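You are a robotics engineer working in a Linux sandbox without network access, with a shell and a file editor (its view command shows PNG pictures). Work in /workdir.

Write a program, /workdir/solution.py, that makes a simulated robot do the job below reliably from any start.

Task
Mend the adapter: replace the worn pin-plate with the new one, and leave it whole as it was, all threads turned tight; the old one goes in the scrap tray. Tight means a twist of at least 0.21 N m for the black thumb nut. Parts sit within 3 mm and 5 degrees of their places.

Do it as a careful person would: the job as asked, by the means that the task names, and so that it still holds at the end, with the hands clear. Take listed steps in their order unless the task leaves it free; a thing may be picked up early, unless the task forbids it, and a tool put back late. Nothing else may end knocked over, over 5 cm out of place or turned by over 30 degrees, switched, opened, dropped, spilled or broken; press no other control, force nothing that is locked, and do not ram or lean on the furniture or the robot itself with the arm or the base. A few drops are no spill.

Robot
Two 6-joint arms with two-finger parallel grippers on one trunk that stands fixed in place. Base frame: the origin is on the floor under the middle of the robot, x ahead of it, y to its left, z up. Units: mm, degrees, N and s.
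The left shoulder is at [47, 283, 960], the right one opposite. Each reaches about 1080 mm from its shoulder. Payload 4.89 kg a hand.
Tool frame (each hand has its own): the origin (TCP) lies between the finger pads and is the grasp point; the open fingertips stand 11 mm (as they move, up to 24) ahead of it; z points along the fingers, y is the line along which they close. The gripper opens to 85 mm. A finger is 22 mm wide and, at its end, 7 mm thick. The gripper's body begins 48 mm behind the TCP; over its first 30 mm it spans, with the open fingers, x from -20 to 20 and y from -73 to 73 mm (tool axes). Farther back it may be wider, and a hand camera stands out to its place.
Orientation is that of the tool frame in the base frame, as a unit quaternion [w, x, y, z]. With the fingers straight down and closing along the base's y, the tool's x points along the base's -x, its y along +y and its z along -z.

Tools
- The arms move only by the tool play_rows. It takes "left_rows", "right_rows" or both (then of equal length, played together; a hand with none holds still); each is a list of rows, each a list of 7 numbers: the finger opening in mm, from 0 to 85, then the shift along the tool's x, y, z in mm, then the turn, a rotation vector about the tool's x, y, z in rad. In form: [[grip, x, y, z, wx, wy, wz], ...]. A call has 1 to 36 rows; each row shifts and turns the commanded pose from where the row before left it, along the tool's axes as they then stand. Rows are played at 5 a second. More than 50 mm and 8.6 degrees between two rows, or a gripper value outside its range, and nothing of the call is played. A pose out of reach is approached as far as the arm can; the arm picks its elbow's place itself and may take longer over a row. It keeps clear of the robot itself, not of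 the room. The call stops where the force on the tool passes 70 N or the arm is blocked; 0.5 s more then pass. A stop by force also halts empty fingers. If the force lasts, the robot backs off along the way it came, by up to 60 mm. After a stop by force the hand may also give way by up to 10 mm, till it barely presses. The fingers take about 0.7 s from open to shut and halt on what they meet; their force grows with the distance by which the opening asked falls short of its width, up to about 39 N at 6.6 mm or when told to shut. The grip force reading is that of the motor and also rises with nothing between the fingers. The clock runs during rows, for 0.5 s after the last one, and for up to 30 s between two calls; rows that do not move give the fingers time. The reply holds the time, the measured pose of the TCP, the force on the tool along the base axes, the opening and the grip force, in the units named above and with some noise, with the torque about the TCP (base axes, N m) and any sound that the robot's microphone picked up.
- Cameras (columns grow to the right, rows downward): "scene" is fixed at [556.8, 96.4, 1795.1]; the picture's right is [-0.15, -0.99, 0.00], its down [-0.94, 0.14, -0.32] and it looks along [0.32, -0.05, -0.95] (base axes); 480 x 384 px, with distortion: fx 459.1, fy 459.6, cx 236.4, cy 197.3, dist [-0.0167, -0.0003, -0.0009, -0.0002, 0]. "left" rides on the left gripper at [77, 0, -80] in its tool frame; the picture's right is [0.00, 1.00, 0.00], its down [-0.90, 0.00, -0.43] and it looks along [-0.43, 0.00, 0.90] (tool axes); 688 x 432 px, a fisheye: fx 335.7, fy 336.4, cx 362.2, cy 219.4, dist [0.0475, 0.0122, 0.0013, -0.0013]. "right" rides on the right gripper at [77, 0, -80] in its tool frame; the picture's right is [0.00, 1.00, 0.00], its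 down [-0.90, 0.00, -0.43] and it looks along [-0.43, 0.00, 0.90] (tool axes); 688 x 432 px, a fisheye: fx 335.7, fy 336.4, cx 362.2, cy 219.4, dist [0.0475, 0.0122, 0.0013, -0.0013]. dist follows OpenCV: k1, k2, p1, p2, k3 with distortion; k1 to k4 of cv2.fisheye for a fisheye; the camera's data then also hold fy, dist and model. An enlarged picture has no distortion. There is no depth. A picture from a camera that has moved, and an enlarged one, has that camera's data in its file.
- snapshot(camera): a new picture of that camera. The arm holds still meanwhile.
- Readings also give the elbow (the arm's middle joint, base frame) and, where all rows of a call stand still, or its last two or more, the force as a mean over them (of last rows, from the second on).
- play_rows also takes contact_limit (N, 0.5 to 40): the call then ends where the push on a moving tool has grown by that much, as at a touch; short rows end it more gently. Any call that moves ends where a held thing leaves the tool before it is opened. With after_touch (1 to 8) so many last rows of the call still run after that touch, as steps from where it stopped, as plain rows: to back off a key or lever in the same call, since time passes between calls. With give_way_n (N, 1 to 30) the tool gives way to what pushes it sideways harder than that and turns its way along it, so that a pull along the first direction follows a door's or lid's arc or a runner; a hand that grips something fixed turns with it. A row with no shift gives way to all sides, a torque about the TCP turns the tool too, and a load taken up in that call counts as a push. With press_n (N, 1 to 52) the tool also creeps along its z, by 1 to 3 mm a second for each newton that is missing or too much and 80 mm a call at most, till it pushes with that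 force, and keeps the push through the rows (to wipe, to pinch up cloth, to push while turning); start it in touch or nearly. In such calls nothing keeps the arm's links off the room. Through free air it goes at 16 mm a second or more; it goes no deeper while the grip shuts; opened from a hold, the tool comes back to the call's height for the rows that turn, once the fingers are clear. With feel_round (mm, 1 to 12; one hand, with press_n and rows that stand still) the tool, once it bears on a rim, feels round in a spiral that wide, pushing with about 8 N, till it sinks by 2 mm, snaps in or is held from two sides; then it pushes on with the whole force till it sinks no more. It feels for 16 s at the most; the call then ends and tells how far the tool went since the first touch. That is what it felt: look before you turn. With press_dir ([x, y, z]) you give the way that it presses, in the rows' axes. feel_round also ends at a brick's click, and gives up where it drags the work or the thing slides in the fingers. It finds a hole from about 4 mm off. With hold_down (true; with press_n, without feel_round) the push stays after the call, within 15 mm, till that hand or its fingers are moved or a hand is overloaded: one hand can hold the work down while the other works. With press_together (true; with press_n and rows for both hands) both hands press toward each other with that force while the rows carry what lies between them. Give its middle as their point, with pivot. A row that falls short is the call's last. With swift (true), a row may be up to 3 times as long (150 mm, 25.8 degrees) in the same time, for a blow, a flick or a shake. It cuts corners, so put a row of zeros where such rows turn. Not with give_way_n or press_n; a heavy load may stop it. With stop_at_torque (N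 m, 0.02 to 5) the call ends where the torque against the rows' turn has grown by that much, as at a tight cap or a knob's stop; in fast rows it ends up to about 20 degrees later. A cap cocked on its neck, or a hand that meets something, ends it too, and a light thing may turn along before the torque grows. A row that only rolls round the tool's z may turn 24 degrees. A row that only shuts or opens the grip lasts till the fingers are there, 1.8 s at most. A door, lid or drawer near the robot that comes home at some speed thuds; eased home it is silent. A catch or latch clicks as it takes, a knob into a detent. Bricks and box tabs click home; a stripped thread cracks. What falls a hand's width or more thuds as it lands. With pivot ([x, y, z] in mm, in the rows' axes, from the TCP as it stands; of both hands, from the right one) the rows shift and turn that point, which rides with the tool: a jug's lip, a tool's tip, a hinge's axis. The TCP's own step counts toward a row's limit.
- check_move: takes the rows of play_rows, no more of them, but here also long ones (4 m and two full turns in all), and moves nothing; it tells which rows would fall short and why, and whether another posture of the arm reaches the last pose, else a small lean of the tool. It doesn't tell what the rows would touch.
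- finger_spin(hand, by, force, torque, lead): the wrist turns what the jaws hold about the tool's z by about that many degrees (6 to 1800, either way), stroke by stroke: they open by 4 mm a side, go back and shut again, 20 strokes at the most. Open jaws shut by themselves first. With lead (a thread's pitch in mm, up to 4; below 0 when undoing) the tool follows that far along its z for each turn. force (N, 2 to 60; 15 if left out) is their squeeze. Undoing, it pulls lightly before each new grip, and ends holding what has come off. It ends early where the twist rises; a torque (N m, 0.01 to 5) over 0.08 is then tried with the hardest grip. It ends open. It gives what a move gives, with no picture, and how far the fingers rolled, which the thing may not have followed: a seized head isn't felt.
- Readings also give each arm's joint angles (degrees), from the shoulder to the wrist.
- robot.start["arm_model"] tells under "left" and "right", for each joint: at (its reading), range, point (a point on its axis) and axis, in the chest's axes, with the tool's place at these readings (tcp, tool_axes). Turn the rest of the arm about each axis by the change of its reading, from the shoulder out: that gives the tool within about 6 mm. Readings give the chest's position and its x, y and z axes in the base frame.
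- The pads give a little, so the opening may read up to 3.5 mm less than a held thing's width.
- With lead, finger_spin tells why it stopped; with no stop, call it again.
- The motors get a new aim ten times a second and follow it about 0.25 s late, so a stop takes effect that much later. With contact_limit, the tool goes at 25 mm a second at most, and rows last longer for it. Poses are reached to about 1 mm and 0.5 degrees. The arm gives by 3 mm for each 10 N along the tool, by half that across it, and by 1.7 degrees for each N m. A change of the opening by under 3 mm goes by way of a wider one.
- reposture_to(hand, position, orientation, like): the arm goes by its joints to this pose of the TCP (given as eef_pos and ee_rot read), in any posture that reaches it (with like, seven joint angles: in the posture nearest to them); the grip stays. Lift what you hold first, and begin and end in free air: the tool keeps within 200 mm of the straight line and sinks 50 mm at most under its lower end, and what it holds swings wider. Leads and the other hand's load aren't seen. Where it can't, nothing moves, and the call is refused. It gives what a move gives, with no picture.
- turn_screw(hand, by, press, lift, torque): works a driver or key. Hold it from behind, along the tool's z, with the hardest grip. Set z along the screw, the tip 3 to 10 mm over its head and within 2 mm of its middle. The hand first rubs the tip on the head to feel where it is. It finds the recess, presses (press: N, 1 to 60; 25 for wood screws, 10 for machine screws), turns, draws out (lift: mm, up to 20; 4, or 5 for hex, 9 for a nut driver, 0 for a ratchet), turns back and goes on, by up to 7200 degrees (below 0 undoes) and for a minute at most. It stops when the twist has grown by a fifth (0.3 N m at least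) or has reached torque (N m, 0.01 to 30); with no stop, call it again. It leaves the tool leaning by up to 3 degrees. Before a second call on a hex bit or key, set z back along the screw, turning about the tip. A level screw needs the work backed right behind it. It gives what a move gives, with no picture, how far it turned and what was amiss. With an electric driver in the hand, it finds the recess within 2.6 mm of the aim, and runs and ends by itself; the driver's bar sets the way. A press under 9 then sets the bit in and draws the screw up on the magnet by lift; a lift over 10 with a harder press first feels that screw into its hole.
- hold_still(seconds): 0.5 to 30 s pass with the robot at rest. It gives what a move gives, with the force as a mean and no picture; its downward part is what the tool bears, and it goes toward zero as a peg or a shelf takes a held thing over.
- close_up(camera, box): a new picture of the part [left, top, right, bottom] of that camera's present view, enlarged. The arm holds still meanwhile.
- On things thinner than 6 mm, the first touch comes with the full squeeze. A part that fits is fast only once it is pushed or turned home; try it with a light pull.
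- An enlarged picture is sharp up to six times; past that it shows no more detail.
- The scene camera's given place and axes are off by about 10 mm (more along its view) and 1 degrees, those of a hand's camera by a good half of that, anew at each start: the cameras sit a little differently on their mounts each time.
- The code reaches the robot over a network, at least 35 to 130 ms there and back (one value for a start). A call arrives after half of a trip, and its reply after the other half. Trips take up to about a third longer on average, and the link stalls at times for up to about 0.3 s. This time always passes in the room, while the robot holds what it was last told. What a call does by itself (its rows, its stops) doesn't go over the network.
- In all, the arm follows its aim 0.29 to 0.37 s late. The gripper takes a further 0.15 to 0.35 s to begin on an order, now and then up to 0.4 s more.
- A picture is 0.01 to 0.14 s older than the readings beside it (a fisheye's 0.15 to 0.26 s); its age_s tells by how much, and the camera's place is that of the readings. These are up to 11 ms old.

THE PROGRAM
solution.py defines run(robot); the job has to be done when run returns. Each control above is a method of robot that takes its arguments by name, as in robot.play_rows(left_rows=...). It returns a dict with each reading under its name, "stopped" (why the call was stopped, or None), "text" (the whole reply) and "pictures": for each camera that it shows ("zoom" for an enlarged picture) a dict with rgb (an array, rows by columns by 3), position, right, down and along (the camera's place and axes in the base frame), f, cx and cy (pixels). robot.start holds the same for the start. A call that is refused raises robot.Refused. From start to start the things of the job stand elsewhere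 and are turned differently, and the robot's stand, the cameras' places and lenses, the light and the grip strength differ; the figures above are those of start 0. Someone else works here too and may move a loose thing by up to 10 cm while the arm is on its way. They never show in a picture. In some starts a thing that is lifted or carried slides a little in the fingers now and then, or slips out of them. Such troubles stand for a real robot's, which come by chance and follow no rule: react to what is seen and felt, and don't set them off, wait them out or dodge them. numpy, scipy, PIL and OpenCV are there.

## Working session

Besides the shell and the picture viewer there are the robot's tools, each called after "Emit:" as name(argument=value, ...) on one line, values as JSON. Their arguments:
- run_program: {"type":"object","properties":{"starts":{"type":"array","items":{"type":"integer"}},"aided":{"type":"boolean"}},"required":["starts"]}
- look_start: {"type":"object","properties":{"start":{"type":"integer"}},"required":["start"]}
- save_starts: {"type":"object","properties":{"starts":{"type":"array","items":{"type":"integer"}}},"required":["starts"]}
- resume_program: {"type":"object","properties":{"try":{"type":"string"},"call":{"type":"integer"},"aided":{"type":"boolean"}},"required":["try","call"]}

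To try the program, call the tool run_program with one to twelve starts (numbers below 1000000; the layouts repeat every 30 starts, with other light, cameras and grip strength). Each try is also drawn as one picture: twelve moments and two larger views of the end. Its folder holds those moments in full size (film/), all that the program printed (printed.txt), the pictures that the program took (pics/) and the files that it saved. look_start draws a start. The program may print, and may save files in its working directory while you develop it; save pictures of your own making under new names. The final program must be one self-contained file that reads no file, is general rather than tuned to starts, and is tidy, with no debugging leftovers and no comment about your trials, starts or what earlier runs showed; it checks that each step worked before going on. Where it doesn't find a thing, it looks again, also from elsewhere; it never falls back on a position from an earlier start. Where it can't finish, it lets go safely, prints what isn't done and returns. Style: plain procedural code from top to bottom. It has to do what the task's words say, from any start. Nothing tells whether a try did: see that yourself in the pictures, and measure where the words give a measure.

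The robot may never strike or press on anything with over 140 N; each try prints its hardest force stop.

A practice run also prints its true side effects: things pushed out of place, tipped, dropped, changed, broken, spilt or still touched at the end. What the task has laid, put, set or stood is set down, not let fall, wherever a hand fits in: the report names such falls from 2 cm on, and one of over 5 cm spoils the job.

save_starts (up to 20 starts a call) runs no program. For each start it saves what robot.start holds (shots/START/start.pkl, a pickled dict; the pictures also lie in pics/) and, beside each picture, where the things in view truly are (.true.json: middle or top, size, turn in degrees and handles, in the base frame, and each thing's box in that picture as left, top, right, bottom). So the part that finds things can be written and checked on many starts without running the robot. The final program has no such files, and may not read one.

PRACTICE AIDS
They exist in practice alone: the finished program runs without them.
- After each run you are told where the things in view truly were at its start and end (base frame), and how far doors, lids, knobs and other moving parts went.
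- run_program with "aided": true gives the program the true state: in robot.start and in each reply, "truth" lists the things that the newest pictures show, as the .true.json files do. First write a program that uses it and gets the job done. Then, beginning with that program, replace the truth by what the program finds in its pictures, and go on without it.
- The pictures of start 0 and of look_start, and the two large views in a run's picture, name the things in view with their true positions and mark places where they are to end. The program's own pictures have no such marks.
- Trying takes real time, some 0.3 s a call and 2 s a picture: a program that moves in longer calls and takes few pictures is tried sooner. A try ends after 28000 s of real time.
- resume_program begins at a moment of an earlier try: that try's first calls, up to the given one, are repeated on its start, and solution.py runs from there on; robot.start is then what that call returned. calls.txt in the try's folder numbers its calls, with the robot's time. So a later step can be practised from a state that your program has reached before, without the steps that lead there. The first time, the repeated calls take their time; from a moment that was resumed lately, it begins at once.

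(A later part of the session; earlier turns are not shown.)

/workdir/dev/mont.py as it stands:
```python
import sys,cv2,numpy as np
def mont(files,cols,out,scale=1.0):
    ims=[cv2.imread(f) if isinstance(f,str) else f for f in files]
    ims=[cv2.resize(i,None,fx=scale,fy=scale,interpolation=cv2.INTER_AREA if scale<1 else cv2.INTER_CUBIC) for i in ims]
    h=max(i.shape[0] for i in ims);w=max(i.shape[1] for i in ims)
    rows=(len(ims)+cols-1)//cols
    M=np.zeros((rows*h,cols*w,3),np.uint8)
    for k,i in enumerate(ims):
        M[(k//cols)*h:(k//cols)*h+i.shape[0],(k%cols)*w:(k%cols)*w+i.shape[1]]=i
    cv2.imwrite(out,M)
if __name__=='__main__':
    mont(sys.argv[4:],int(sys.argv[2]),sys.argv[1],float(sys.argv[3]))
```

```bash
cd /workdir; grep -E "STEP|END" runs/011_start3/log.txt; grep -E "FIT|PRINT" runs/011_start16/log.txt | cut -c1-150| head -30; grep -B4 -A3 "slipped" runs/011_start16/log.txt | cut -c1-400;  grep -B3 -A2 "slipped" runs/011_start18/log.txt | cut -c1-400
```

```text
   0    0.0 STEP 1 survey wall 0
  19   40.2 STEP 2 bring left first nut wall 64
  76  168.3 STEP 3 bring left second nut wall 284
 138  301.5 STEP 4 bring left bridge wall 526
 170  350.8 STEP 5 bring left guide plate wall 579
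 196  390.3 STEP 6 bring left worn pin-plate wall 647
 224  431.7 STEP 7 bring left new pin-plate wall 694
 244  468.1 STEP 8 bring left guide plate wall 735
 360  640.2 STEP 9 bring left bridge wall 1117
 397  693.2 STEP 10 bring left second nut wall 1239
 559  945.8 STEP 11 bring left first nut wall 1968
 872 1380.4 STEP 12 rest left wall 3054
 873 1386.1 STEP 13 calibrate right wall 3058
 887 1409.3 STEP 14 bring right worn pin-plate wall 3095
   3    6.7 FIT 001 calibrate base 0.97 4 [889.98 105.67 735.76   0.     0.    89.35] d [287.73 -17.62  -4.24   0.     0.    -5.65] ([883.0, 105.0, 79
  17   32.5 FIT 002 spot scrap tray 0.98 4 [ 897.49 -206.03  741.14    0.      0.    -89.81] d [-9.15 -1.71  0.    0.    0.   -4.81] ([895.0, -205.0, 
  19   38.5 FIT 003 spot new pin-plate 0.91 4 [782.22 165.6  741.14   0.     0.    88.42] d [ 0.6  -2.22  0.    0.    0.   -1.58] ([780.0, 167.0, 751.
  22   45.2 FIT 004 confirm base 0.93 1 [885.49 104.66 741.14   0.     0.    90.31] d [-0.42 -0.44  0.    0.    0.    0.06] ([883.0, 105.0, 798.0], -9
  26   48.0 FIT 005 confirm first nut 0.76 1 [884.71 160.91 845.14   0.     0.    90.31] d [0.25 0.48 0.   0.   0.   0.  ] ([885.0, 161.0, 852.0], -90
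  71  152.0 FIT 006 measure_held first nut 0.46 1 [ 745.48  299.    781.22    0.1    -0.14 -179.66] d [-0.72  0.64 -0.34 -0.    0.   -0.  ] ([746.0, 2
  71  152.0 FIT 007 measure_held first nut 0.60 18 [ 748.58  299.03  778.2     0.11   -2.19 -179.66] d [-3.81  0.63 -3.37 -0.01  2.05 -0.  ] ([746.0, 
  71  152.0 PRINT Trying again: the first nut cannot be made out in the fingers.
  73  154.8 FIT 008 measure_held first nut 0.50 1 [745.99 299.28 780.91   0.09  -0.14 179.77] d [-0.63  0.66 -0.24 -0.    0.   -0.  ] ([746.0, 299.0, 
  73  154.8 FIT 009 measure_held first nut 0.57 18 [747.72 299.23 779.26   0.1   -1.29 179.75] d [-2.35  0.7  -1.9  -0.01  1.15 -0.02] ([746.0, 299.0,
  73  154.8 PRINT Trying again: the first nut cannot be made out in the fingers.
  75  157.5 FIT 010 measure_held first nut 0.50 1 [746.04 299.29 780.86   0.09  -0.14 179.77] d [-0.68  0.65 -0.3  -0.    0.   -0.  ] ([746.0, 299.0, 
  75  157.5 FIT 011 measure_held first nut 0.62 18 [747.8  299.22 779.18   0.1   -1.35 179.75] d [-2.44  0.72 -1.98 -0.01  1.22 -0.02] ([746.0, 299.0,
  84  176.4 FIT 012 confirm base 0.96 1 [884.71 105.1  741.14   0.     0.    90.25] d [ 0.45  0.78  0.    0.    0.   -0.05] ([883.0, 105.0, 798.0], -9
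  88  179.2 FIT 013 confirm second nut 0.75 1 [884.97  49.13 845.14   0.     0.    90.25] d [ 0.03 -0.01  0.    0.    0.    0.  ] ([745.0, 298.0, 748.
 137  288.3 FIT 014 measure_held second nut 0.53 1 [ 823.33  297.96  779.9    -0.09    0.06 -179.89] d [-0.31  0.34 -1.36  0.   -0.   -0.  ] ([745.0, 
 137  288.3 FIT 015 measure_held second nut 0.67 18 [ 825.47  297.98  777.79   -0.09   -1.47 -179.88] d [-2.45  0.32 -3.47  0.    1.53  0.  ] ([745.0,
 148  313.1 FIT 016 confirm base 0.88 1 [884.93 105.09 741.14   0.     0.    90.23] d [-0.02 -0.22  0.    0.    0.   -0.02] ([883.0, 105.0, 798.0], -9
 152  315.7 FIT 017 confirm bridge 0.95 1 [885.08 104.67 813.14   0.     0.    90.25] d [-0.42 -0.15  0.    0.    0.    0.02] ([885.0, 105.0, 828.0], 
 169  339.0 PRINT Trying again: the bridge has slipped out of the fingers.
 172  341.4 FIT 018 confirm bridge 0.46 1 [887.56 108.15 847.14  -0.    -0.    90.55] d [ 3.47 -1.99  0.    0.    0.    0.29] ([885.0, 105.0, 828.0], 
 173  341.4 FIT 019 spot bridge 0.60 4 [ 830.7  -173.77  741.14    0.      0.     81.12] d [ 11.07  98.88   0.     0.     0.   -18.88] ([885.0, 105.0,
 215  350.2 FIT 020 confirm bridge 0.06 1 [ 829.39 -172.34  741.14    0.      0.     81.96] d [1.21 1.51 0.   0.   0.   0.84] ([885.0, 105.0, 828.0], 
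 216  350.2 FIT 021 spot bridge 0.30 4 [ 946.   -177.16  741.14    0.      0.     90.19] d [ 45.83 -53.36   0.     0.     0.    95.19] ([885.0, 105.0,
 218  357.1 FIT 022 spot bridge 0.60 4 [ 907.74 -296.49  741.14    0.      0.     -0.64] d [ -34.94  167.98    0.      0.      0.   -170.64] ([885.0, 
 220  363.0 FIT 023 spot bridge 0.59 4 [ 906.6  -296.2   741.14    0.      0.     -1.98] d [3.53 6.63 0.   0.   0.   3.02] ([885.0, 105.0, 828.0], -90
 222  370.6 FIT 024 spot bridge 0.55 4 [ 902.09 -143.81  741.14    0.      0.    145.08] d [ 2.38 -6.09  0.    0.    0.    5.08] ([885.0, 105.0, 828.0
 224  376.6 FIT 025 spot bridge 0.72 4 [ 908.18 -292.34  741.14    0.      0.     -0.9 ] d [-3.57 19.93  0.    0.    0.    4.1 ] ([885.0, 105.0, 828.0
 264  376.6 PRINT Trying again: the bridge is out of reach.
 304  376.6 PRINT Trying again: the bridge is out of reach.
 166  333.4    move align l 3 [885.4, 104.2, 854.6] [90.6 -0.1 -0.2] q -77.2 F [0.4, 0.7, 0.0] Mz -0.01 w 35.0
 167  334.7    move align l 3 [884.6, 105.0, 854.6] [90.1  0.2  0.1] q -77.7 F [0.8, -0.1, -0.1] Mz 0.03 w 35.0
 168  336.7    set_grip close_on l 3 [884.6, 105.0, 854.7] [90.1  0.3  0.2] q -77.7 F [-0.8, -0.2, 0.4] Mz 0.01 w 24.1
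 169  339.0    move lower l 12 [885.1, 105.0, 888.7] [90.1  0.3  0.2] q -77.7 F [-0.7, 0.0, -0.9] Mz -0.03 w 0.0 stopped in row 10 (left hand): the held thing left the tool; the commanded pose is now the measured one
 169  339.0 PRINT Trying again: the bridge has slipped out of the fingers.
 171  341.4    travel hover l 7 [885.5, 104.4, 916.1] [90.1 -0.1 -0.2] q -77.7 F [0.9, 0.0, 1.1] Mz 0.0 w 34.7
 172  341.4 FIT 018 confirm bridge 0.46 1 [887.56 108.15 847.14  -0.    -0.    90.55] d [ 3.47 -1.99  0.    0.    0.    0.29] ([885.0, 105.0, 828.0], -90.0, 0)
 173  341.4 FIT 019 spot bridge 0.60 4 [ 830.7  -173.77  741.14    0.      0.     81.12] d [ 11.07  98.88   0.     0.     0.   -18.88] ([885.0, 105.0, 828.0], -90.0, 0)
 294  515.1    move align l 3 [833.5, 314.9, 782.0] [90.5 -0.2 -0. ] q -91.7 F [0.1, -0.5, 0.1] Mz 0.0 w 34.7
 295  516.8    set_grip close_on l 3 [833.5, 315.0, 782.1] [90.5 -0.2 -0. ] q -91.7 F [0.4, 0.7, 0.6] Mz 0.01 w 24.0
 296  518.8    travel hover l 18 [842.1, 276.0, 876.9] [90.5 -0.1 -0.1] q -88.8 F [0.7, -0.1, -0.2] Mz 0.02 w 0.0 stopped in row 8 (left hand): the held thing left the tool; the commanded pose is now the measured one
 296  518.8 PRINT Trying again: the bridge has slipped out of the fingers.
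 298  521.0    travel hover l 7 [841.7, 276.2, 899.8] [90.5 -0.2 -0. ] q -88.8 F [-0.2, -0.5, -0.2] Mz 0.01 w 34.6
 299  521.0 FIT 030 confirm bridge 0.21 1 [841.77 274.21 834.39   0.08  -0.08  91.65] d [-1.84  0.65  0.   -0.   -0.    1.32] ([860.0, 316.0, 752.0], -90.0, 90)
```

View /workdir/runs/011_start18/film.png

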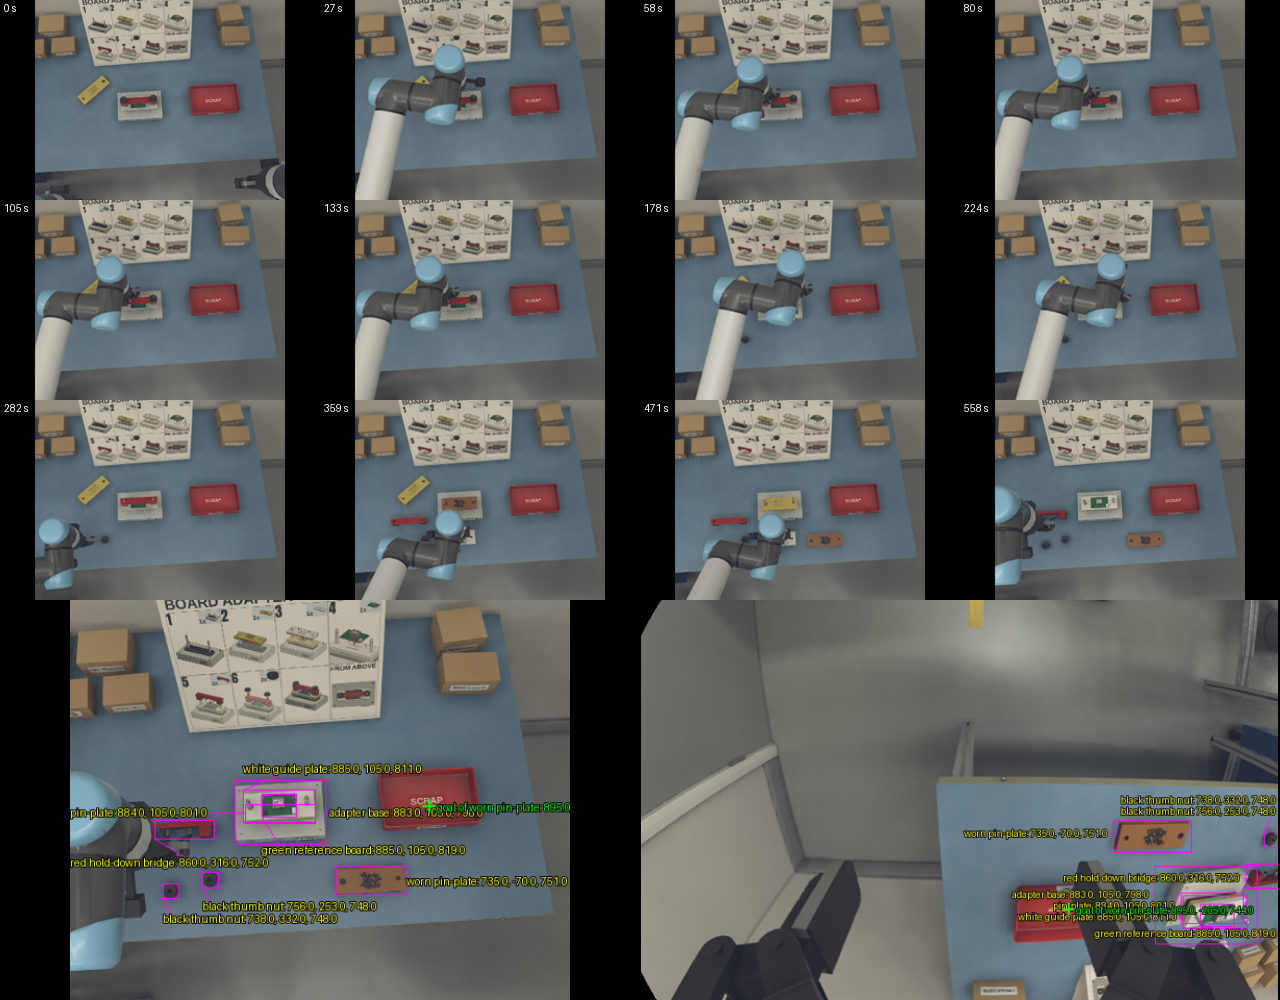

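```bash
cd /workdir; for s in 18 4 3; do echo == $s; grep -E "measure_held" runs/011_start$s/log.txt | grep -v nut | sed 's/FIT//; s/measure_held//; s/  */ /g' | cut -c1-170 | head -9; done; awk '/STEP 8 /,/PRINT/' runs/011_start3/log.txt | head -34 | tail -18| sed 's/  */ /g' | cut -c1-190
```

```text
== 18
 163 324.2 014 bridge 0.96 1 [830.82 313.9 780.54 0.31 -0.09 90.35] d [-0.67 0.44 0.05 -0.01 -0.07 0.14] ([831.0, 314.0, 797.0], -90.0, 0)
 187 359.4 017 guide plate 0.84 1 [749.83 121.62 780.61 -0.13 -0.01 90.22] d [ 0.65 -0.03 0.62 -0.01 0.13 0.08] ([750.0, 121.0, 789.0], -90.0, 0)
 214 396.8 020 worn pin-plate 0.97 1 [735.02 -69.91 781.07 -0.17 -0.15 90.18] d [ 0.09 -0.24 0.07 0.02 0.17 -0.07] ([735.0, -70.0, 792.0], -90.0, 0)
 235 429.4 023 new pin-plate 0.97 1 [885.63 105.65 864.81 0. 0.13 89.89] d [-0.07 0.04 0.52 -0.02 0.07 -0.04] ([886.0, 106.0, 876.0], -90.0, 0)
 265 475.2 027 guide plate 0.84 1 [885.44 104.63 865.35 0. -0.02 89.76] d [ 0.57 0.07 0.65 -0.02 -0. 0.09] ([885.0, 104.0, 874.0], -90.0, 0)
== 4
 154 332.6 014 bridge 0.91 1 [861.21 314.59 779.97 0.02 -0. 90.2 ] d [-0.18 -0.03 -0.15 0. 0.3 -0.1 ] ([861.0, 315.0, 796.0], -90.0, 0)
 175 366.9 017 guide plate 0.84 1 [722.94 442.07 779.63 -0.06 0.27 89.73] d [ 0.47 0.06 0.61 0.02 -0.02 0.51] ([723.0, 442.0, 788.0], -90.0, 0)
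 201 407.1 020 worn pin-plate 0.97 1 [685.85 -43.98 779.85 -0.05 -0. 90.2 ] d [ 0.36 -0.13 0.13 -0. 0.21 -0.01] ([686.0, -44.0, 791.0], -90.0, 0)
 221 438.4 023 new pin-plate 0.97 1 [835.18 105.95 864.94 0.14 -0.31 89.95] d [ 0.12 -0.12 0.12 -0.01 -0.1 -0. ] ([835.0, 106.0, 876.0], -90.0, 0)
 239 463.0 025 new pin-plate 0.97 1 [835.84 104.65 865.94 -0.91 0.09 90. ] d [-0.17 -0.13 0.6 -0.01 0.98 0.05] ([836.0, 105.0, 876.0], -90.0, 1)
 265 508.3 029 guide plate 0.83 1 [834.12 104.25 866.84 -0.31 0.1 89.71] d [ 0.09 0.27 0.51 0.02 -0.09 -0.03] ([834.0, 104.0, 875.0], -90.0, 0)
 297 557.4 033 bridge 0.94 1 [835.19 106.95 866.01 -0.1 -0.23 89.64] d [ 0.39 -0.38 0.29 0.01 0.01 -0.14] ([835.0, 107.0, 882.0], -90.0, 0)
== 3
 164 340.5 014 bridge 0.75 1 [659.19 427.07 781.05 0.14 0. 90.29] d [-0.31 -0.18 -0.2 0. -0.3 -0.11] ([659.0, 428.0, 797.0], -90.0, 0)
 190 379.6 017 guide plate 0.84 1 [697.14 92.49 782.91 0.08 -0.17 89.93] d [ 0.39 -0.03 0.66 -0. -0.08 0.12] ([697.0, 92.0, 791.0], -90.0, 0)
 218 421.4 020 worn pin-plate 0.97 1 [685.51 -99.19 774.64 0.29 0.02 89.61] d [-0.22 -0.21 -6.32 0.02 -0.29 -0.16] ([686.0, -99.0, 785.0], -90.0, 1)
 237 453.3 023 new pin-plate 0.97 1 [834.66 154.72 864.77 -0.23 0.21 89.82] d [0.01 0.03 0.22 0. 0.18 0.09] ([834.0, 155.0, 875.0], -90.0, 0)
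 263 494.2 027 guide plate 0.84 1 [836.12 155.45 866.12 -0.03 0.03 89.75] d [ 0.39 0.5 0.77 0.03 0.03 -0. ] ([836.0, 155.0, 874.0], -90.0, 0)
 268 499.9 029 guide plate 0.84 1 [834.13 154.67 865.11 0.34 0.28 89.76] d [-0.04 -0. -0.02 0.01 0.03 0.01] ([834.0, 154.0, 873.0], -90.0, 1)
 283 521.4 031 guide plate 0.84 1 [835.59 155.05 866.8 -2.17 0.15 89.71] d [-0.19 0. -0.01 0.02 2.19 -0.06] ([836.0, 155.0, 875.0], -90.0, 2)
 295 540.6 033 guide plate 0.83 1 [833.47 156.7 865.09 0.04 0.24 89.81] d [-0. -0.01 0.02 0.01 -0.01 0.02] ([834.0, 156.0, 873.0], -90.0, 0)
 305 553.2 035 guide plate 0.84 1 [834.58 155.29 865.81 -0.03 -0.33 90.2 ] d [ 0.01 -0.01 0.02 0.01 -0.01 -0.01] ([834.0, 155.0, 874.0], -90.0, 0)
 263 494.2 FIT 027 measure_held guide plate 0.84 1 [836.12 155.45 866.12 -0.03 0.03 89.75] d [ 0.39 0.5 0.77 0.03 0.03 -0. ] ([836.0, 155.0, 874.0], -90.0, 0)
 264 496.0 move align l 3 [835.1, 153.2, 880.2] [89.8 0.1 -0.1] q -80.5 F [0.2, -0.2, -1.4] Mz -0.04 w 54.0
 265 497.8 move lower l 12 [835.9, 152.9, 877.7] [89.8 -0. -0.2] q -80.5 F [0.2, 1.1, 0.9] Mz -0.01 w 54.0 stopped in row 6 (left hand): the force on the tool changed by as much as was asked
 266 499.9 travel hover l 7 [834.2, 152.8, 887.6] [89.8 0.5 0.2] q -80.4 F [0.2, 0.5, -1.3] Mz -0.02 w 54.0
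 267 499.9 FIT 028 confirm base 0.97 1 [835.18 155.06 740.15 0. 0. 89.86] d [-0.04 -0.07 0. 0. 0. 0.05] ([833.0, 155.0, 798.0], -90.0, 0)
 268 499.9 FIT 029 measure_held guide plate 0.84 1 [834.13 154.67 865.11 0.34 0.28 89.76] d [-0.04 -0. -0.02 0.01 0.03 0.01] ([834.0, 154.0, 873.0], -90.0, 1)
 269 501.8 move align l 3 [834.8, 152.0, 880.1] [89.8 0.1 -0.1] q -80.4 F [-0.6, 0.3, -1.4] Mz -0.01 w 54.0
 270 503.1 move align l 3 [835.3, 154.6, 879.6] [89.8 0.1 -0.1] q -80.6 F [0.4, -0.2, -1.9] Mz 0.0 w 54.0
 271 504.5 move align l 3 [835.2, 153.0, 880.4] [90.3 0.1 -0.1] q -80.0 F [-0.1, 0.5, -1.5] Mz 0.0 w 54.0
 272 507.7 move lower l 12 [835.4, 153.3, 872.7] [90.3 0.1 -0.1] q -80.1 F [-0.2, -0.3, -1.7] Mz -0.02 w 54.0
 273 508.9 move lower l 14 [835.6, 152.8, 867.4] [90.3 0. -0.2] q -80.1 F [-0.5, 0.7, 0.9] Mz -0.03 w 54.0 stopped in row 3 (left hand): the force on the tool changed by as much as was asked
 274 510.3 move touch_down l 3 [835.5, 152.8, 870.2] [90.3 0.1 -0.1] q -80.0 F [-0.3, 0.5, -1.3] Mz -0.03 w 54.0
 275 511.5 move lower l 13 [835.4, 153.0, 867.0] [90.4 0.1 -0.1] q -80.0 F [-0.3, 0.6, -1.9] Mz 0.01 w 54.0 stopped in row 3 (left hand): the force on the tool changed by as much as was aske
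 276 512.9 move touch_down l 3 [835.3, 152.7, 870.6] [90.4 0.1 -0.1] q -80.0 F [0.2, 0.7, -1.7] Mz -0.01 w 54.0
 277 514.2 move lower l 13 [835.3, 153.4, 865.6] [90.4 0.1 -0.1] q -80.0 F [0.3, -1.2, -1.6] Mz 0.0 w 54.0 stopped in row 4 (left hand): the force on the tool changed by as much as was asked
 278 515.6 move touch_down l 3 [834.7, 154.1, 868.1] [90.4 0.1 -0.1] q -80.1 F [-0.4, 1.0, -1.0] Mz 0.02 w 54.0
 279 517.4 move lower l 12 [835.5, 153.1, 851.6] [90.3 0.1 -0.1] q -80.1 F [-0.8, -0.1, -1.6] Mz -0.08 w 54.0 stopped in row 6 (left hand): the force on the tool changed by as much as was as
 280 518.8 move touch_down l 3 [835.4, 153.7, 854.2] [90.2 0.2 0. ] q -80.3 F [-2.1, -1.6, -1.2] Mz -0.1 w 54.0
```

```bash
cd /workdir; awk '/STEP 11 /,/PRINT/' runs/011_start4/log.txt | head -48 | sed 's/  */ /g' | cut -c1-200; python dev/mont.py dev/m1.png 3 0.75 runs/011_start16/f00[56].jpg runs/011_start16/f018.jpg $(awk '/STEP 11 /,/PRINT/' runs/011_start4/log.txt | grep FIT | head -3 | awk '{print "runs/011_start4/f"$4".jpg"}')
```

```text
 418 763.1 STEP 11 bring left first nut wall 1362
 420 767.9 travel hover l 18 [705.0, 306.9, 792.3] [180. 0.1 -0.1] q -1.8 F [-0.2, -0.1, -0.5] Mz -0.03 w 40.4
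 421 767.9 FIT 040 confirm first nut 0.74 1 [707.3 305.3 739.92 0. 0. -67.84] d [ 2.91 1.3 0. 0. 0. -0. ] ([707.0, 305.0, 748.0], 43.0, 0) ([835.0, 49.0, 852.0], 162.0, 0)
 424 770.1 move align l 3 [707.1, 305.3, 787.2] [180. 0.1 -0.1] q -1.7 F [0.1, 0.0, -0.3] Mz 0.04 w 40.4
 425 772.7 move reach_round l 9 [707.2, 305.1, 767.3] [180. 0.1 -0.1] q -1.7 F [0.9, 0.0, 0.4] Mz 0.0 w 40.4
 426 774.4 set_grip close_on l 3 [707.2, 305.1, 767.3] [180. 0.1 -0.1] q -1.7 F [0.3, 0.4, -0.7] Mz 0.01 w 29.5
 427 778.4 travel hover l 16 [835.8, 161.8, 891.5] [180. 0.1 -0.1] q 9.0 F [-0.7, 0.1, -0.5] Mz 0.0 w 29.5
 428 778.4 FIT 041 confirm base 0.92 1 [834.98 105.23 739.92 0. 0. 89.79] d [-0.35 -0.33 0. 0. 0. 0.06] ([833.0, 105.0, 798.0], -90.0, 0)
 429 781.6 roll thread_on l 9 [835.7, 162.1, 892.5] [338.2 -0.1 0.2] q 167.1 F [0.1, 0.9, -0.3] Mz -0.03 w 29.5
 430 781.6 FIT 042 measure_held first nut 0.65 1 [834.57 162.24 864.41 -0.01 0.1 -21.79] d [-0.96 -0.07 -0.72 -0. -0. -0. ] ([836.0, 162.0, 874.0], -158.0, 2) ([835.0, 49.0, 852.0], 162.0, 0)
 430 781.6 FIT 043 measure_held first nut 0.75 18 [833.95 162.57 863.85 0.55 1.48 -21.81] d [-1.65 0.01 -1.27 -0. 1.49 -0.02] ([836.0, 162.0, 874.0], -158.0, 2) ([835.0, 49.0, 852.0], 162.0, 0)
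 431 783.7 move align l 3 [835.6, 161.2, 886.3] [338.3 -0.7 -1.4] q 167.1 F [0.2, 0.5, -0.3] Mz 0.01 w 29.5
 432 785.1 move align l 3 [836.5, 161.2, 885.9] [338.3 -0.7 -1.4] q 167.1 F [1.7, -1.2, 0.2] Mz -0.03 w 29.5
 433 787.1 move lower l 12 [836.7, 161.1, 882.7] [338.3 -0.7 -1.4] q 167.1 F [-0.4, 0.1, -0.3] Mz -0.02 w 29.5 stopped in row 7 (left hand): the force on the tool changed by as much as was asked; the 
 434 789.3 travel hover l 7 [836.9, 160.9, 894.1] [337.7 -0.3 -1. ] q 166.8 F [-0.1, 0.0, 0.0] Mz 0.01 w 29.5
 435 789.3 FIT 044 confirm base 0.88 1 [835.26 105.43 739.92 0. 0. 89.82] d [ 0.2 -0.28 0. 0. 0. 0.03] ([833.0, 105.0, 798.0], -90.0, 0)
 436 791.0 roll thread_on l 3 [836.9, 160.9, 894.2] [338.2 -0.3 -1. ] q 167.3 F [0.3, 0.0, -0.8] Mz 0.02 w 29.5
 437 791.0 FIT 045 measure_held first nut 0.77 1 [835.64 161.37 865.27 0.31 0.24 -21.78] d [-0.16 0.06 -0.25 -0. -0. 0. ] ([837.0, 161.0, 875.0], -158.0, 2) ([835.0, 49.0, 852.0], 162.0, 0)
 438 792.6 move align l 3 [835.7, 161.2, 885.9] [338.3 -0.7 -1.4] q 167.1 F [0.5, 0.0, -0.2] Mz 0.02 w 29.5
 439 794.0 move align l 3 [836.7, 160.8, 885.9] [338.3 -0.7 -1.4] q 167.1 F [0.0, -0.1, -0.6] Mz 0.02 w 29.5
 440 796.3 move lower l 12 [836.5, 161.0, 882.7] [338.3 -0.7 -1.4] q 167.1 F [0.3, -0.4, 0.5] Mz 0.0 w 29.5 stopped in row 8 (left hand): the force on the tool changed by as much as was asked; the com
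 441 798.5 travel hover l 7 [837.5, 161.7, 893.3] [338.2 -0.3 -1.1] q 167.2 F [0.0, 0.1, -0.3] Mz 0.01 w 29.5
 442 798.5 FIT 046 confirm base 0.90 1 [834.99 105.27 739.92 0. 0. 89.78] d [-0.16 0.27 0. 0. 0. -0.04] ([833.0, 105.0, 798.0], -90.0, 0)
 443 800.4 roll thread_on l 3 [837.6, 161.7, 893.4] [337.7 -0.3 -1.1] q 166.7 F [-0.3, 0.0, -0.3] Mz 0.01 w 29.5
 444 800.4 FIT 047 measure_held first nut 0.82 1 [836.36 162.2 864.45 0.29 0.13 -22.26] d [-0.06 0.02 -0.02 -0. 0. 0. ] ([838.0, 162.0, 874.0], -158.0, 2) ([835.0, 49.0, 852.0], 162.0, 0)
 445 802.0 move align l 3 [837.4, 160.9, 886.8] [337.7 -0.8 -1. ] q 166.6 F [-0.4, -0.6, 0.6] Mz -0.01 w 29.5
 446 804.3 move lower l 12 [837.3, 160.7, 882.8] [337.7 -0.7 -1. ] q 166.6 F [-0.6, 0.9, 1.2] Mz -0.01 w 29.5 stopped in row 8 (left hand): the force on the tool changed by as much as was asked; the c
 447 806.5 travel hover l 7 [836.2, 160.8, 893.6] [337.7 -0.9 -1.5] q 166.6 F [0.0, -0.5, -0.1] Mz -0.01 w 29.5
 448 806.5 FIT 048 confirm base 0.91 1 [834.66 104.97 739.92 0. 0. 89.8 ] d [-0.3 0.33 0. 0. 0. 0.02] ([833.0, 105.0, 798.0], -90.0, 0)
 449 808.3 roll thread_on l 3 [836.2, 160.8, 893.5] [338.3 -0.9 -1.5] q 167.1 F [-0.7, -0.3, -0.5] Mz 0.02 w 29.5
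 450 808.3 FIT 049 measure_held first nut 0.80 1 [835.12 161.04 864.47 -0.25 -0.23 -21.68] d [-0.02 0.01 -0.07 0. 0. 0. ] ([837.0, 161.0, 874.0], -158.0, 3) ([835.0, 49.0, 852.0], 162.0, 0)
 451 809.9 move align l 3 [835.7, 161.7, 886.1] [338.2 -0.3 -1.1] q 167.2 F [0.4, -0.5, -1.2] Mz 0.01 w 29.5
 452 812.2 move lower l 12 [836.2, 161.7, 882.5] [338.2 -0.3 -1.1] q 167.2 F [-0.4, 0.2, 0.7] Mz 0.03 w 29.5 stopped in row 8 (left hand): the force on the tool changed by as much as was asked; the co
 453 814.4 travel hover l 7 [835.8, 160.7, 893.9] [338.2 -0.8 -1.1] q 167.1 F [-0.1, -0.8, -0.5] Mz 0.0 w 29.5
 454 814.4 FIT 050 confirm base 0.92 1 [835.16 105.32 739.92 0. 0. 89.81] d [ 0.36 -0.49 0. 0. 0. 0.01] ([833.0, 105.0, 798.0], -90.0, 0)
 455 816.2 roll thread_on l 3 [835.8, 160.7, 894.0] [338.2 -0.8 -1.1] q 167.1 F [-0.8, 0.4, 0.1] Mz -0.02 w 29.5
 456 816.2 FIT 051 measure_held first nut 0.78 1 [834.56 160.95 865. -0.19 0.1 -21.79] d [ 0.01 -0.02 0.01 0. -0. 0. ] ([836.0, 160.0, 875.0], -158.0, 3) ([835.0, 49.0, 852.0], 162.0, 0)
 457 817.8 move align l 3 [834.9, 160.3, 886.9] [338.2 -0.5 -1.4] q 167.2 F [0.8, 0.0, -1.1] Mz 0.0 w 29.5
 458 819.2 move align l 3 [836.2, 161.5, 886.1] [338.2 -0.5 -1.4] q 167.2 F [-0.1, 0.4, -0.7] Mz -0.01 w 29.5
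 459 820.6 move align l 3 [836.2, 161.5, 886.1] [338.2 -0.4 -0.9] q 167.1 F [-0.9, -0.5, -0.1] Mz -0.02 w 29.5
 460 822.0 move align l 3 [834.6, 160.4, 887.0] [338.2 -1.1 -1.4] q 167.1 F [0.5, -0.4, -1.0] Mz -0.05 w 29.5
 461 823.3 move align l 3 [835.7, 161.1, 885.7] [338.2 -0.6 -1.4] q 167.1 F [-0.4, -0.2, -0.2] Mz 0.01 w 29.5
 462 825.3 move lower l 12 [835.9, 161.0, 882.5] [338.2 -0.6 -1.4] q 167.1 F [-0.1, -0.1, -0.3] Mz 0.0 w 29.5 stopped in row 7 (left hand): the force on the tool changed by as much as was asked; the c
 463 827.4 travel hover l 7 [837.4, 161.2, 893.4] [338.2 -0.6 -1.1] q 167.1 F [-0.3, 0.3, -0.2] Mz -0.02 w 29.5
 464 827.4 FIT 052 confirm base 0.89 1 [835.02 105.57 739.92 0. 0. 89.85] d [0.24 0.14 0. 0. 0. 0.04] ([833.0, 105.0, 798.0], -90.0, 0)
 465 829.3 roll thread_on l 3 [837.4, 161.2, 893.5] [338.2 -0.6 -1.1] q 167.1 F [-0.2, 0.0, 0.9] Mz 0.03 w 29.5
 466 829.3 FIT 053 measure_held first nut 0.79 1 [836.12 161.55 864.57 0.06 0.17 -21.79] d [ 0.02 -0.03 0.07 -0. -0. 0. ] ([838.0, 161.0, 874.0], -158.0, 2) ([835.0, 49.0, 852.0], 162.0, 0)
 467 830.9 move align l 3 [835.6, 159.4, 886.6] [338.2 -0.6 -1.1] q 167.2 F [-0.8, -0.3, 0.0] Mz 0.02 w 29.5
```

View /workdir/dev/m1.png

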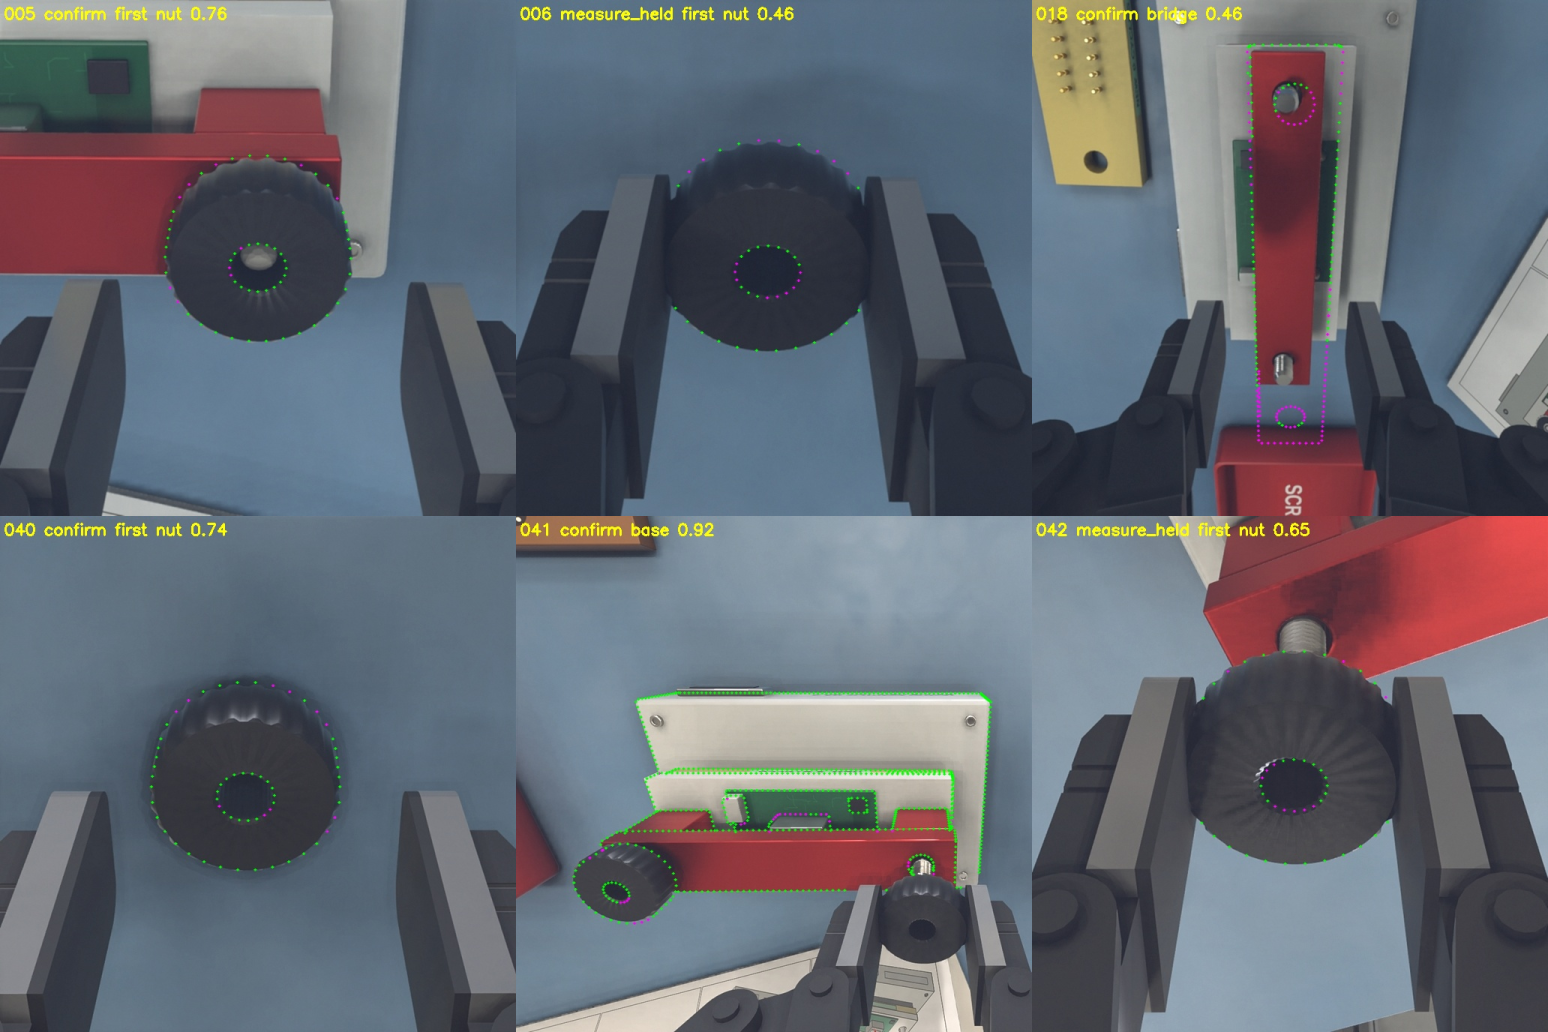

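```bash
cd /workdir; cat > dev/lg.sh <<'E'
#!/bin/bash
# lg.sh run step [grep]
awk "/STEP $2 /{p=1;print;next} /STEP/{p=0} p" runs/$1/log.txt | sed 's/  */ /g; s/stopped in row \([0-9]*\) ([a-z]* hand): the force on.*/TOUCH\1/; s/stopped in row \([0-9]*\) ([a-z]* hand): the torque.*/TORQUE\1/; s/ move / /; s/,//g' | grep -E "${3:-.}" | cut -c1-${4:-170}
E
chmod +x dev/lg.sh; bash dev/lg.sh 011_start3 8 "lower|PRINT" | cut -d' ' -f2,6-9,10-12,15-30 | tail -n +7; echo; bash dev/lg.sh 011_start4 7 "lower|PRINT"| cut -d' ' -f2,6-9,10-12,15-30; echo;  bash dev/lg.sh 011_start18 8 "lower|PRINT"| cut -d' ' -f2,6-9,10-12,15-30; python dev/mont.py dev/m1.png 2 1.1 runs/011_start3/f02[89].jpg
```

```text
280 again: the guide plate does not go its seat.
286 12 [834.2 153.4 869.5] [89.9 2.4 0.1] F [-0.5 -0.4 -1.2] Mz 0.0 w 54.0
287 13 [834.4 152.3 846.7] [89.9 2.4 0.1] F [1.0 -0.2 -2.4] Mz 0.04 w 54.0 TOUCH9
289 8 [834.4 153.3 835.0] [89.8 2.3 -0. -79.8 F [-0.3 0.0 0.8] Mz 0.02 w 54.0 TOUCH6
291 5 [834.6 153.2 830.7] [89.9 2.4 0.1] F [-0.5 0.3 -0.1] Mz 0.0 w 54.0
292 3 [835.1 152.7 828.1] [89.9 2.4 0.1] F [-0.2 -0.6 -1.7] Mz -0.01 w 54.0
292 again: the guide plate does not go its seat.
302 12 [834.9 151.9 877.6] [89.8 1.9 -0. -79.9 F [-0.4 0.1 -0.6] Mz -0.01 w 54.0 TOUCH6
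309 12 [834.5 153.3 870.4] [89.8 1.9 -0.1] F [-0.2 0.8 -2.0] Mz 0.0 w 54.0
310 13 [834.4 153.4 867.0] [89.8 1.9 -0.1] F [-0.3 0.4 -1.2] Mz -0.01 w 54.0 TOUCH3
312 13 [834.4 153.7 860.1] [89.8 1.9 -0.1] F [1.1 -2.6 -2.6] Mz 0.09 w 54.0 TOUCH5
314 11 [834.2 153.5 848.8] [90. 2. -0.2] F [0.4 -1.0 -1.9] Mz -0.02 w 54.0 TOUCH6
316 8 [835.1 152.9 829.1] [90. 2. -0.2] F [0.4 -0.4 -1.5] Mz 0.01 w 54.0
316 again: the guide plate does not go its seat.
324 12 [834.4 153.8 870.6] [90. 2.5 0.1] F [-0.3 0.2 -1.9] Mz 0.03 w 54.0
325 13 [834.5 153.4 867.6] [90. 2.5 0.1] F [-0.3 0.4 -1.0] Mz -0.02 w 54.0 TOUCH3
327 13 [835.3 153.5 867.0] [89.8 2.4 -0.2] F [-1.7 -1.4 0.9] Mz -0.06 w 54.0 TOUCH4
329 13 [834.5 153.6 865.7] [89.8 2.4 -0.2] F [-0.3 -1.6 -1.0] Mz -0.02 w 54.0 TOUCH3
331 13 [834.3 153.0 829.8] [89.8 2.4 -0.2] F [0.3 0.1 -1.0] Mz 0.03 w 54.0
331 again: the guide plate does not go its seat.
336 12 [835.0 151.7 871.5] [89.9 3.5 -0.1] F [0.5 0.2 -2.2] Mz 0.01 w 54.0
337 13 [835.1 152.4 867.2] [89.9 3.5 -0.1] F [0.7 -0.1 -0.9] Mz -0.01 w 54.0 TOUCH3
339 13 [835.2 151.9 863.1] [89.9 3.6 -0. -79.4 F [0.2 0.4 -2.3] Mz -0.01 w 54.0 TOUCH4
341 12 [835.5 151.9 828.5] [90. 3.6 0. -79.3 F [-0.7 0.1 -1.2] Mz -0.01 w 54.0
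342 10 [835.4 152.0 827.2] [90. 3.6 0. -79.3 F [-1.1 0.2 -1.4] Mz 0.01 w 54.0 TOUCH3
343 again: the guide plate does not go its seat.
353 12 [835.7 152.2 871.9] [89.9 3.5 -0.1] F [0.4 0.1 -0.7] Mz -0.02 w 54.0
354 13 [835.2 152.0 867.2] [89.9 3.6 -0. -79.3 F [0.0 0.7 -1.4] Mz -0.02 w 54.0 TOUCH3
356 13 [834.7 152.3 829.2] [89.9 3.6 -0. -79.4 F [-1.1 -0.2 -0.4] Mz 0.02 w 54.0
357 11 [834.7 152.3 825.2] [90. 3.8 -0.2] F [0.4 0.3 1.2] Mz 0.02 w 54.0 TOUCH8

228 12 [835.3 104.5 872.1] [269.8 -0.2 -0.3] F [0.5 -0.1 -1.8] Mz -0.03 w 50.0
229 16 [835.6 105.0 868.1] [269.8 -0. -0.3] F [0.9 -0.3 -1.8] Mz 0.02 w 50.0 TOUCH3
231 16 [835.7 104.0 868.0] [269.8 -0.2 -0.3] F [-0.7 0.7 -1.7] Mz 0.01 w 50.0 TOUCH3
233 16 [835.7 104.8 867.7] [269.8 -0.2 -0.3] F [-0.1 0.4 -1.2] Mz -0.06 w 50.0 TOUCH3
235 16 [835.6 104.3 867.6] [269.8 -0.2 -0.3] F [-1.0 -0.5 -1.2] Mz -0.03 w 50.0 TOUCH3
236 again: the new pin-plate does not go its seat.
241 12 [835.3 104.3 871.7] [269.4 0.8 -0. 102.6 F [-0.6 -0.1 -1.7] Mz -0.03 w 50.0
242 16 [834.5 104.8 862.8] [269.6 0.8 -0.2] F [1.1 -0.6 -1.3] Mz 0.0 w 50.0 TOUCH4
244 15 [834.9 104.0 818.0] [269.6 0.8 -0.2] F [-0.3 0.5 -1.3] Mz 0.04 w 50.0
245 11 [835.0 104.1 813.9] [269.5 0.6 -0.1] F [1.4 0.0 -0.9] Mz 0.01 w 50.0 TOUCH8

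271 12 [884.9 105.1 869.3] [90.5 -0.4 0.1] F [-1.8 0.4 -1.0] Mz 0.0 w 54.2
272 13 [885.4 105.0 827.2] [90.5 -0.4 0.1] F [0.1 -1.0 -0.9] Mz -0.01 w 54.2
273 10 [885.4 104.9 824.7] [90.5 -0.3 -0. -77.5 F [-0.3 -0.2 0.3] Mz -0.02 w 54.2 TOUCH5
```

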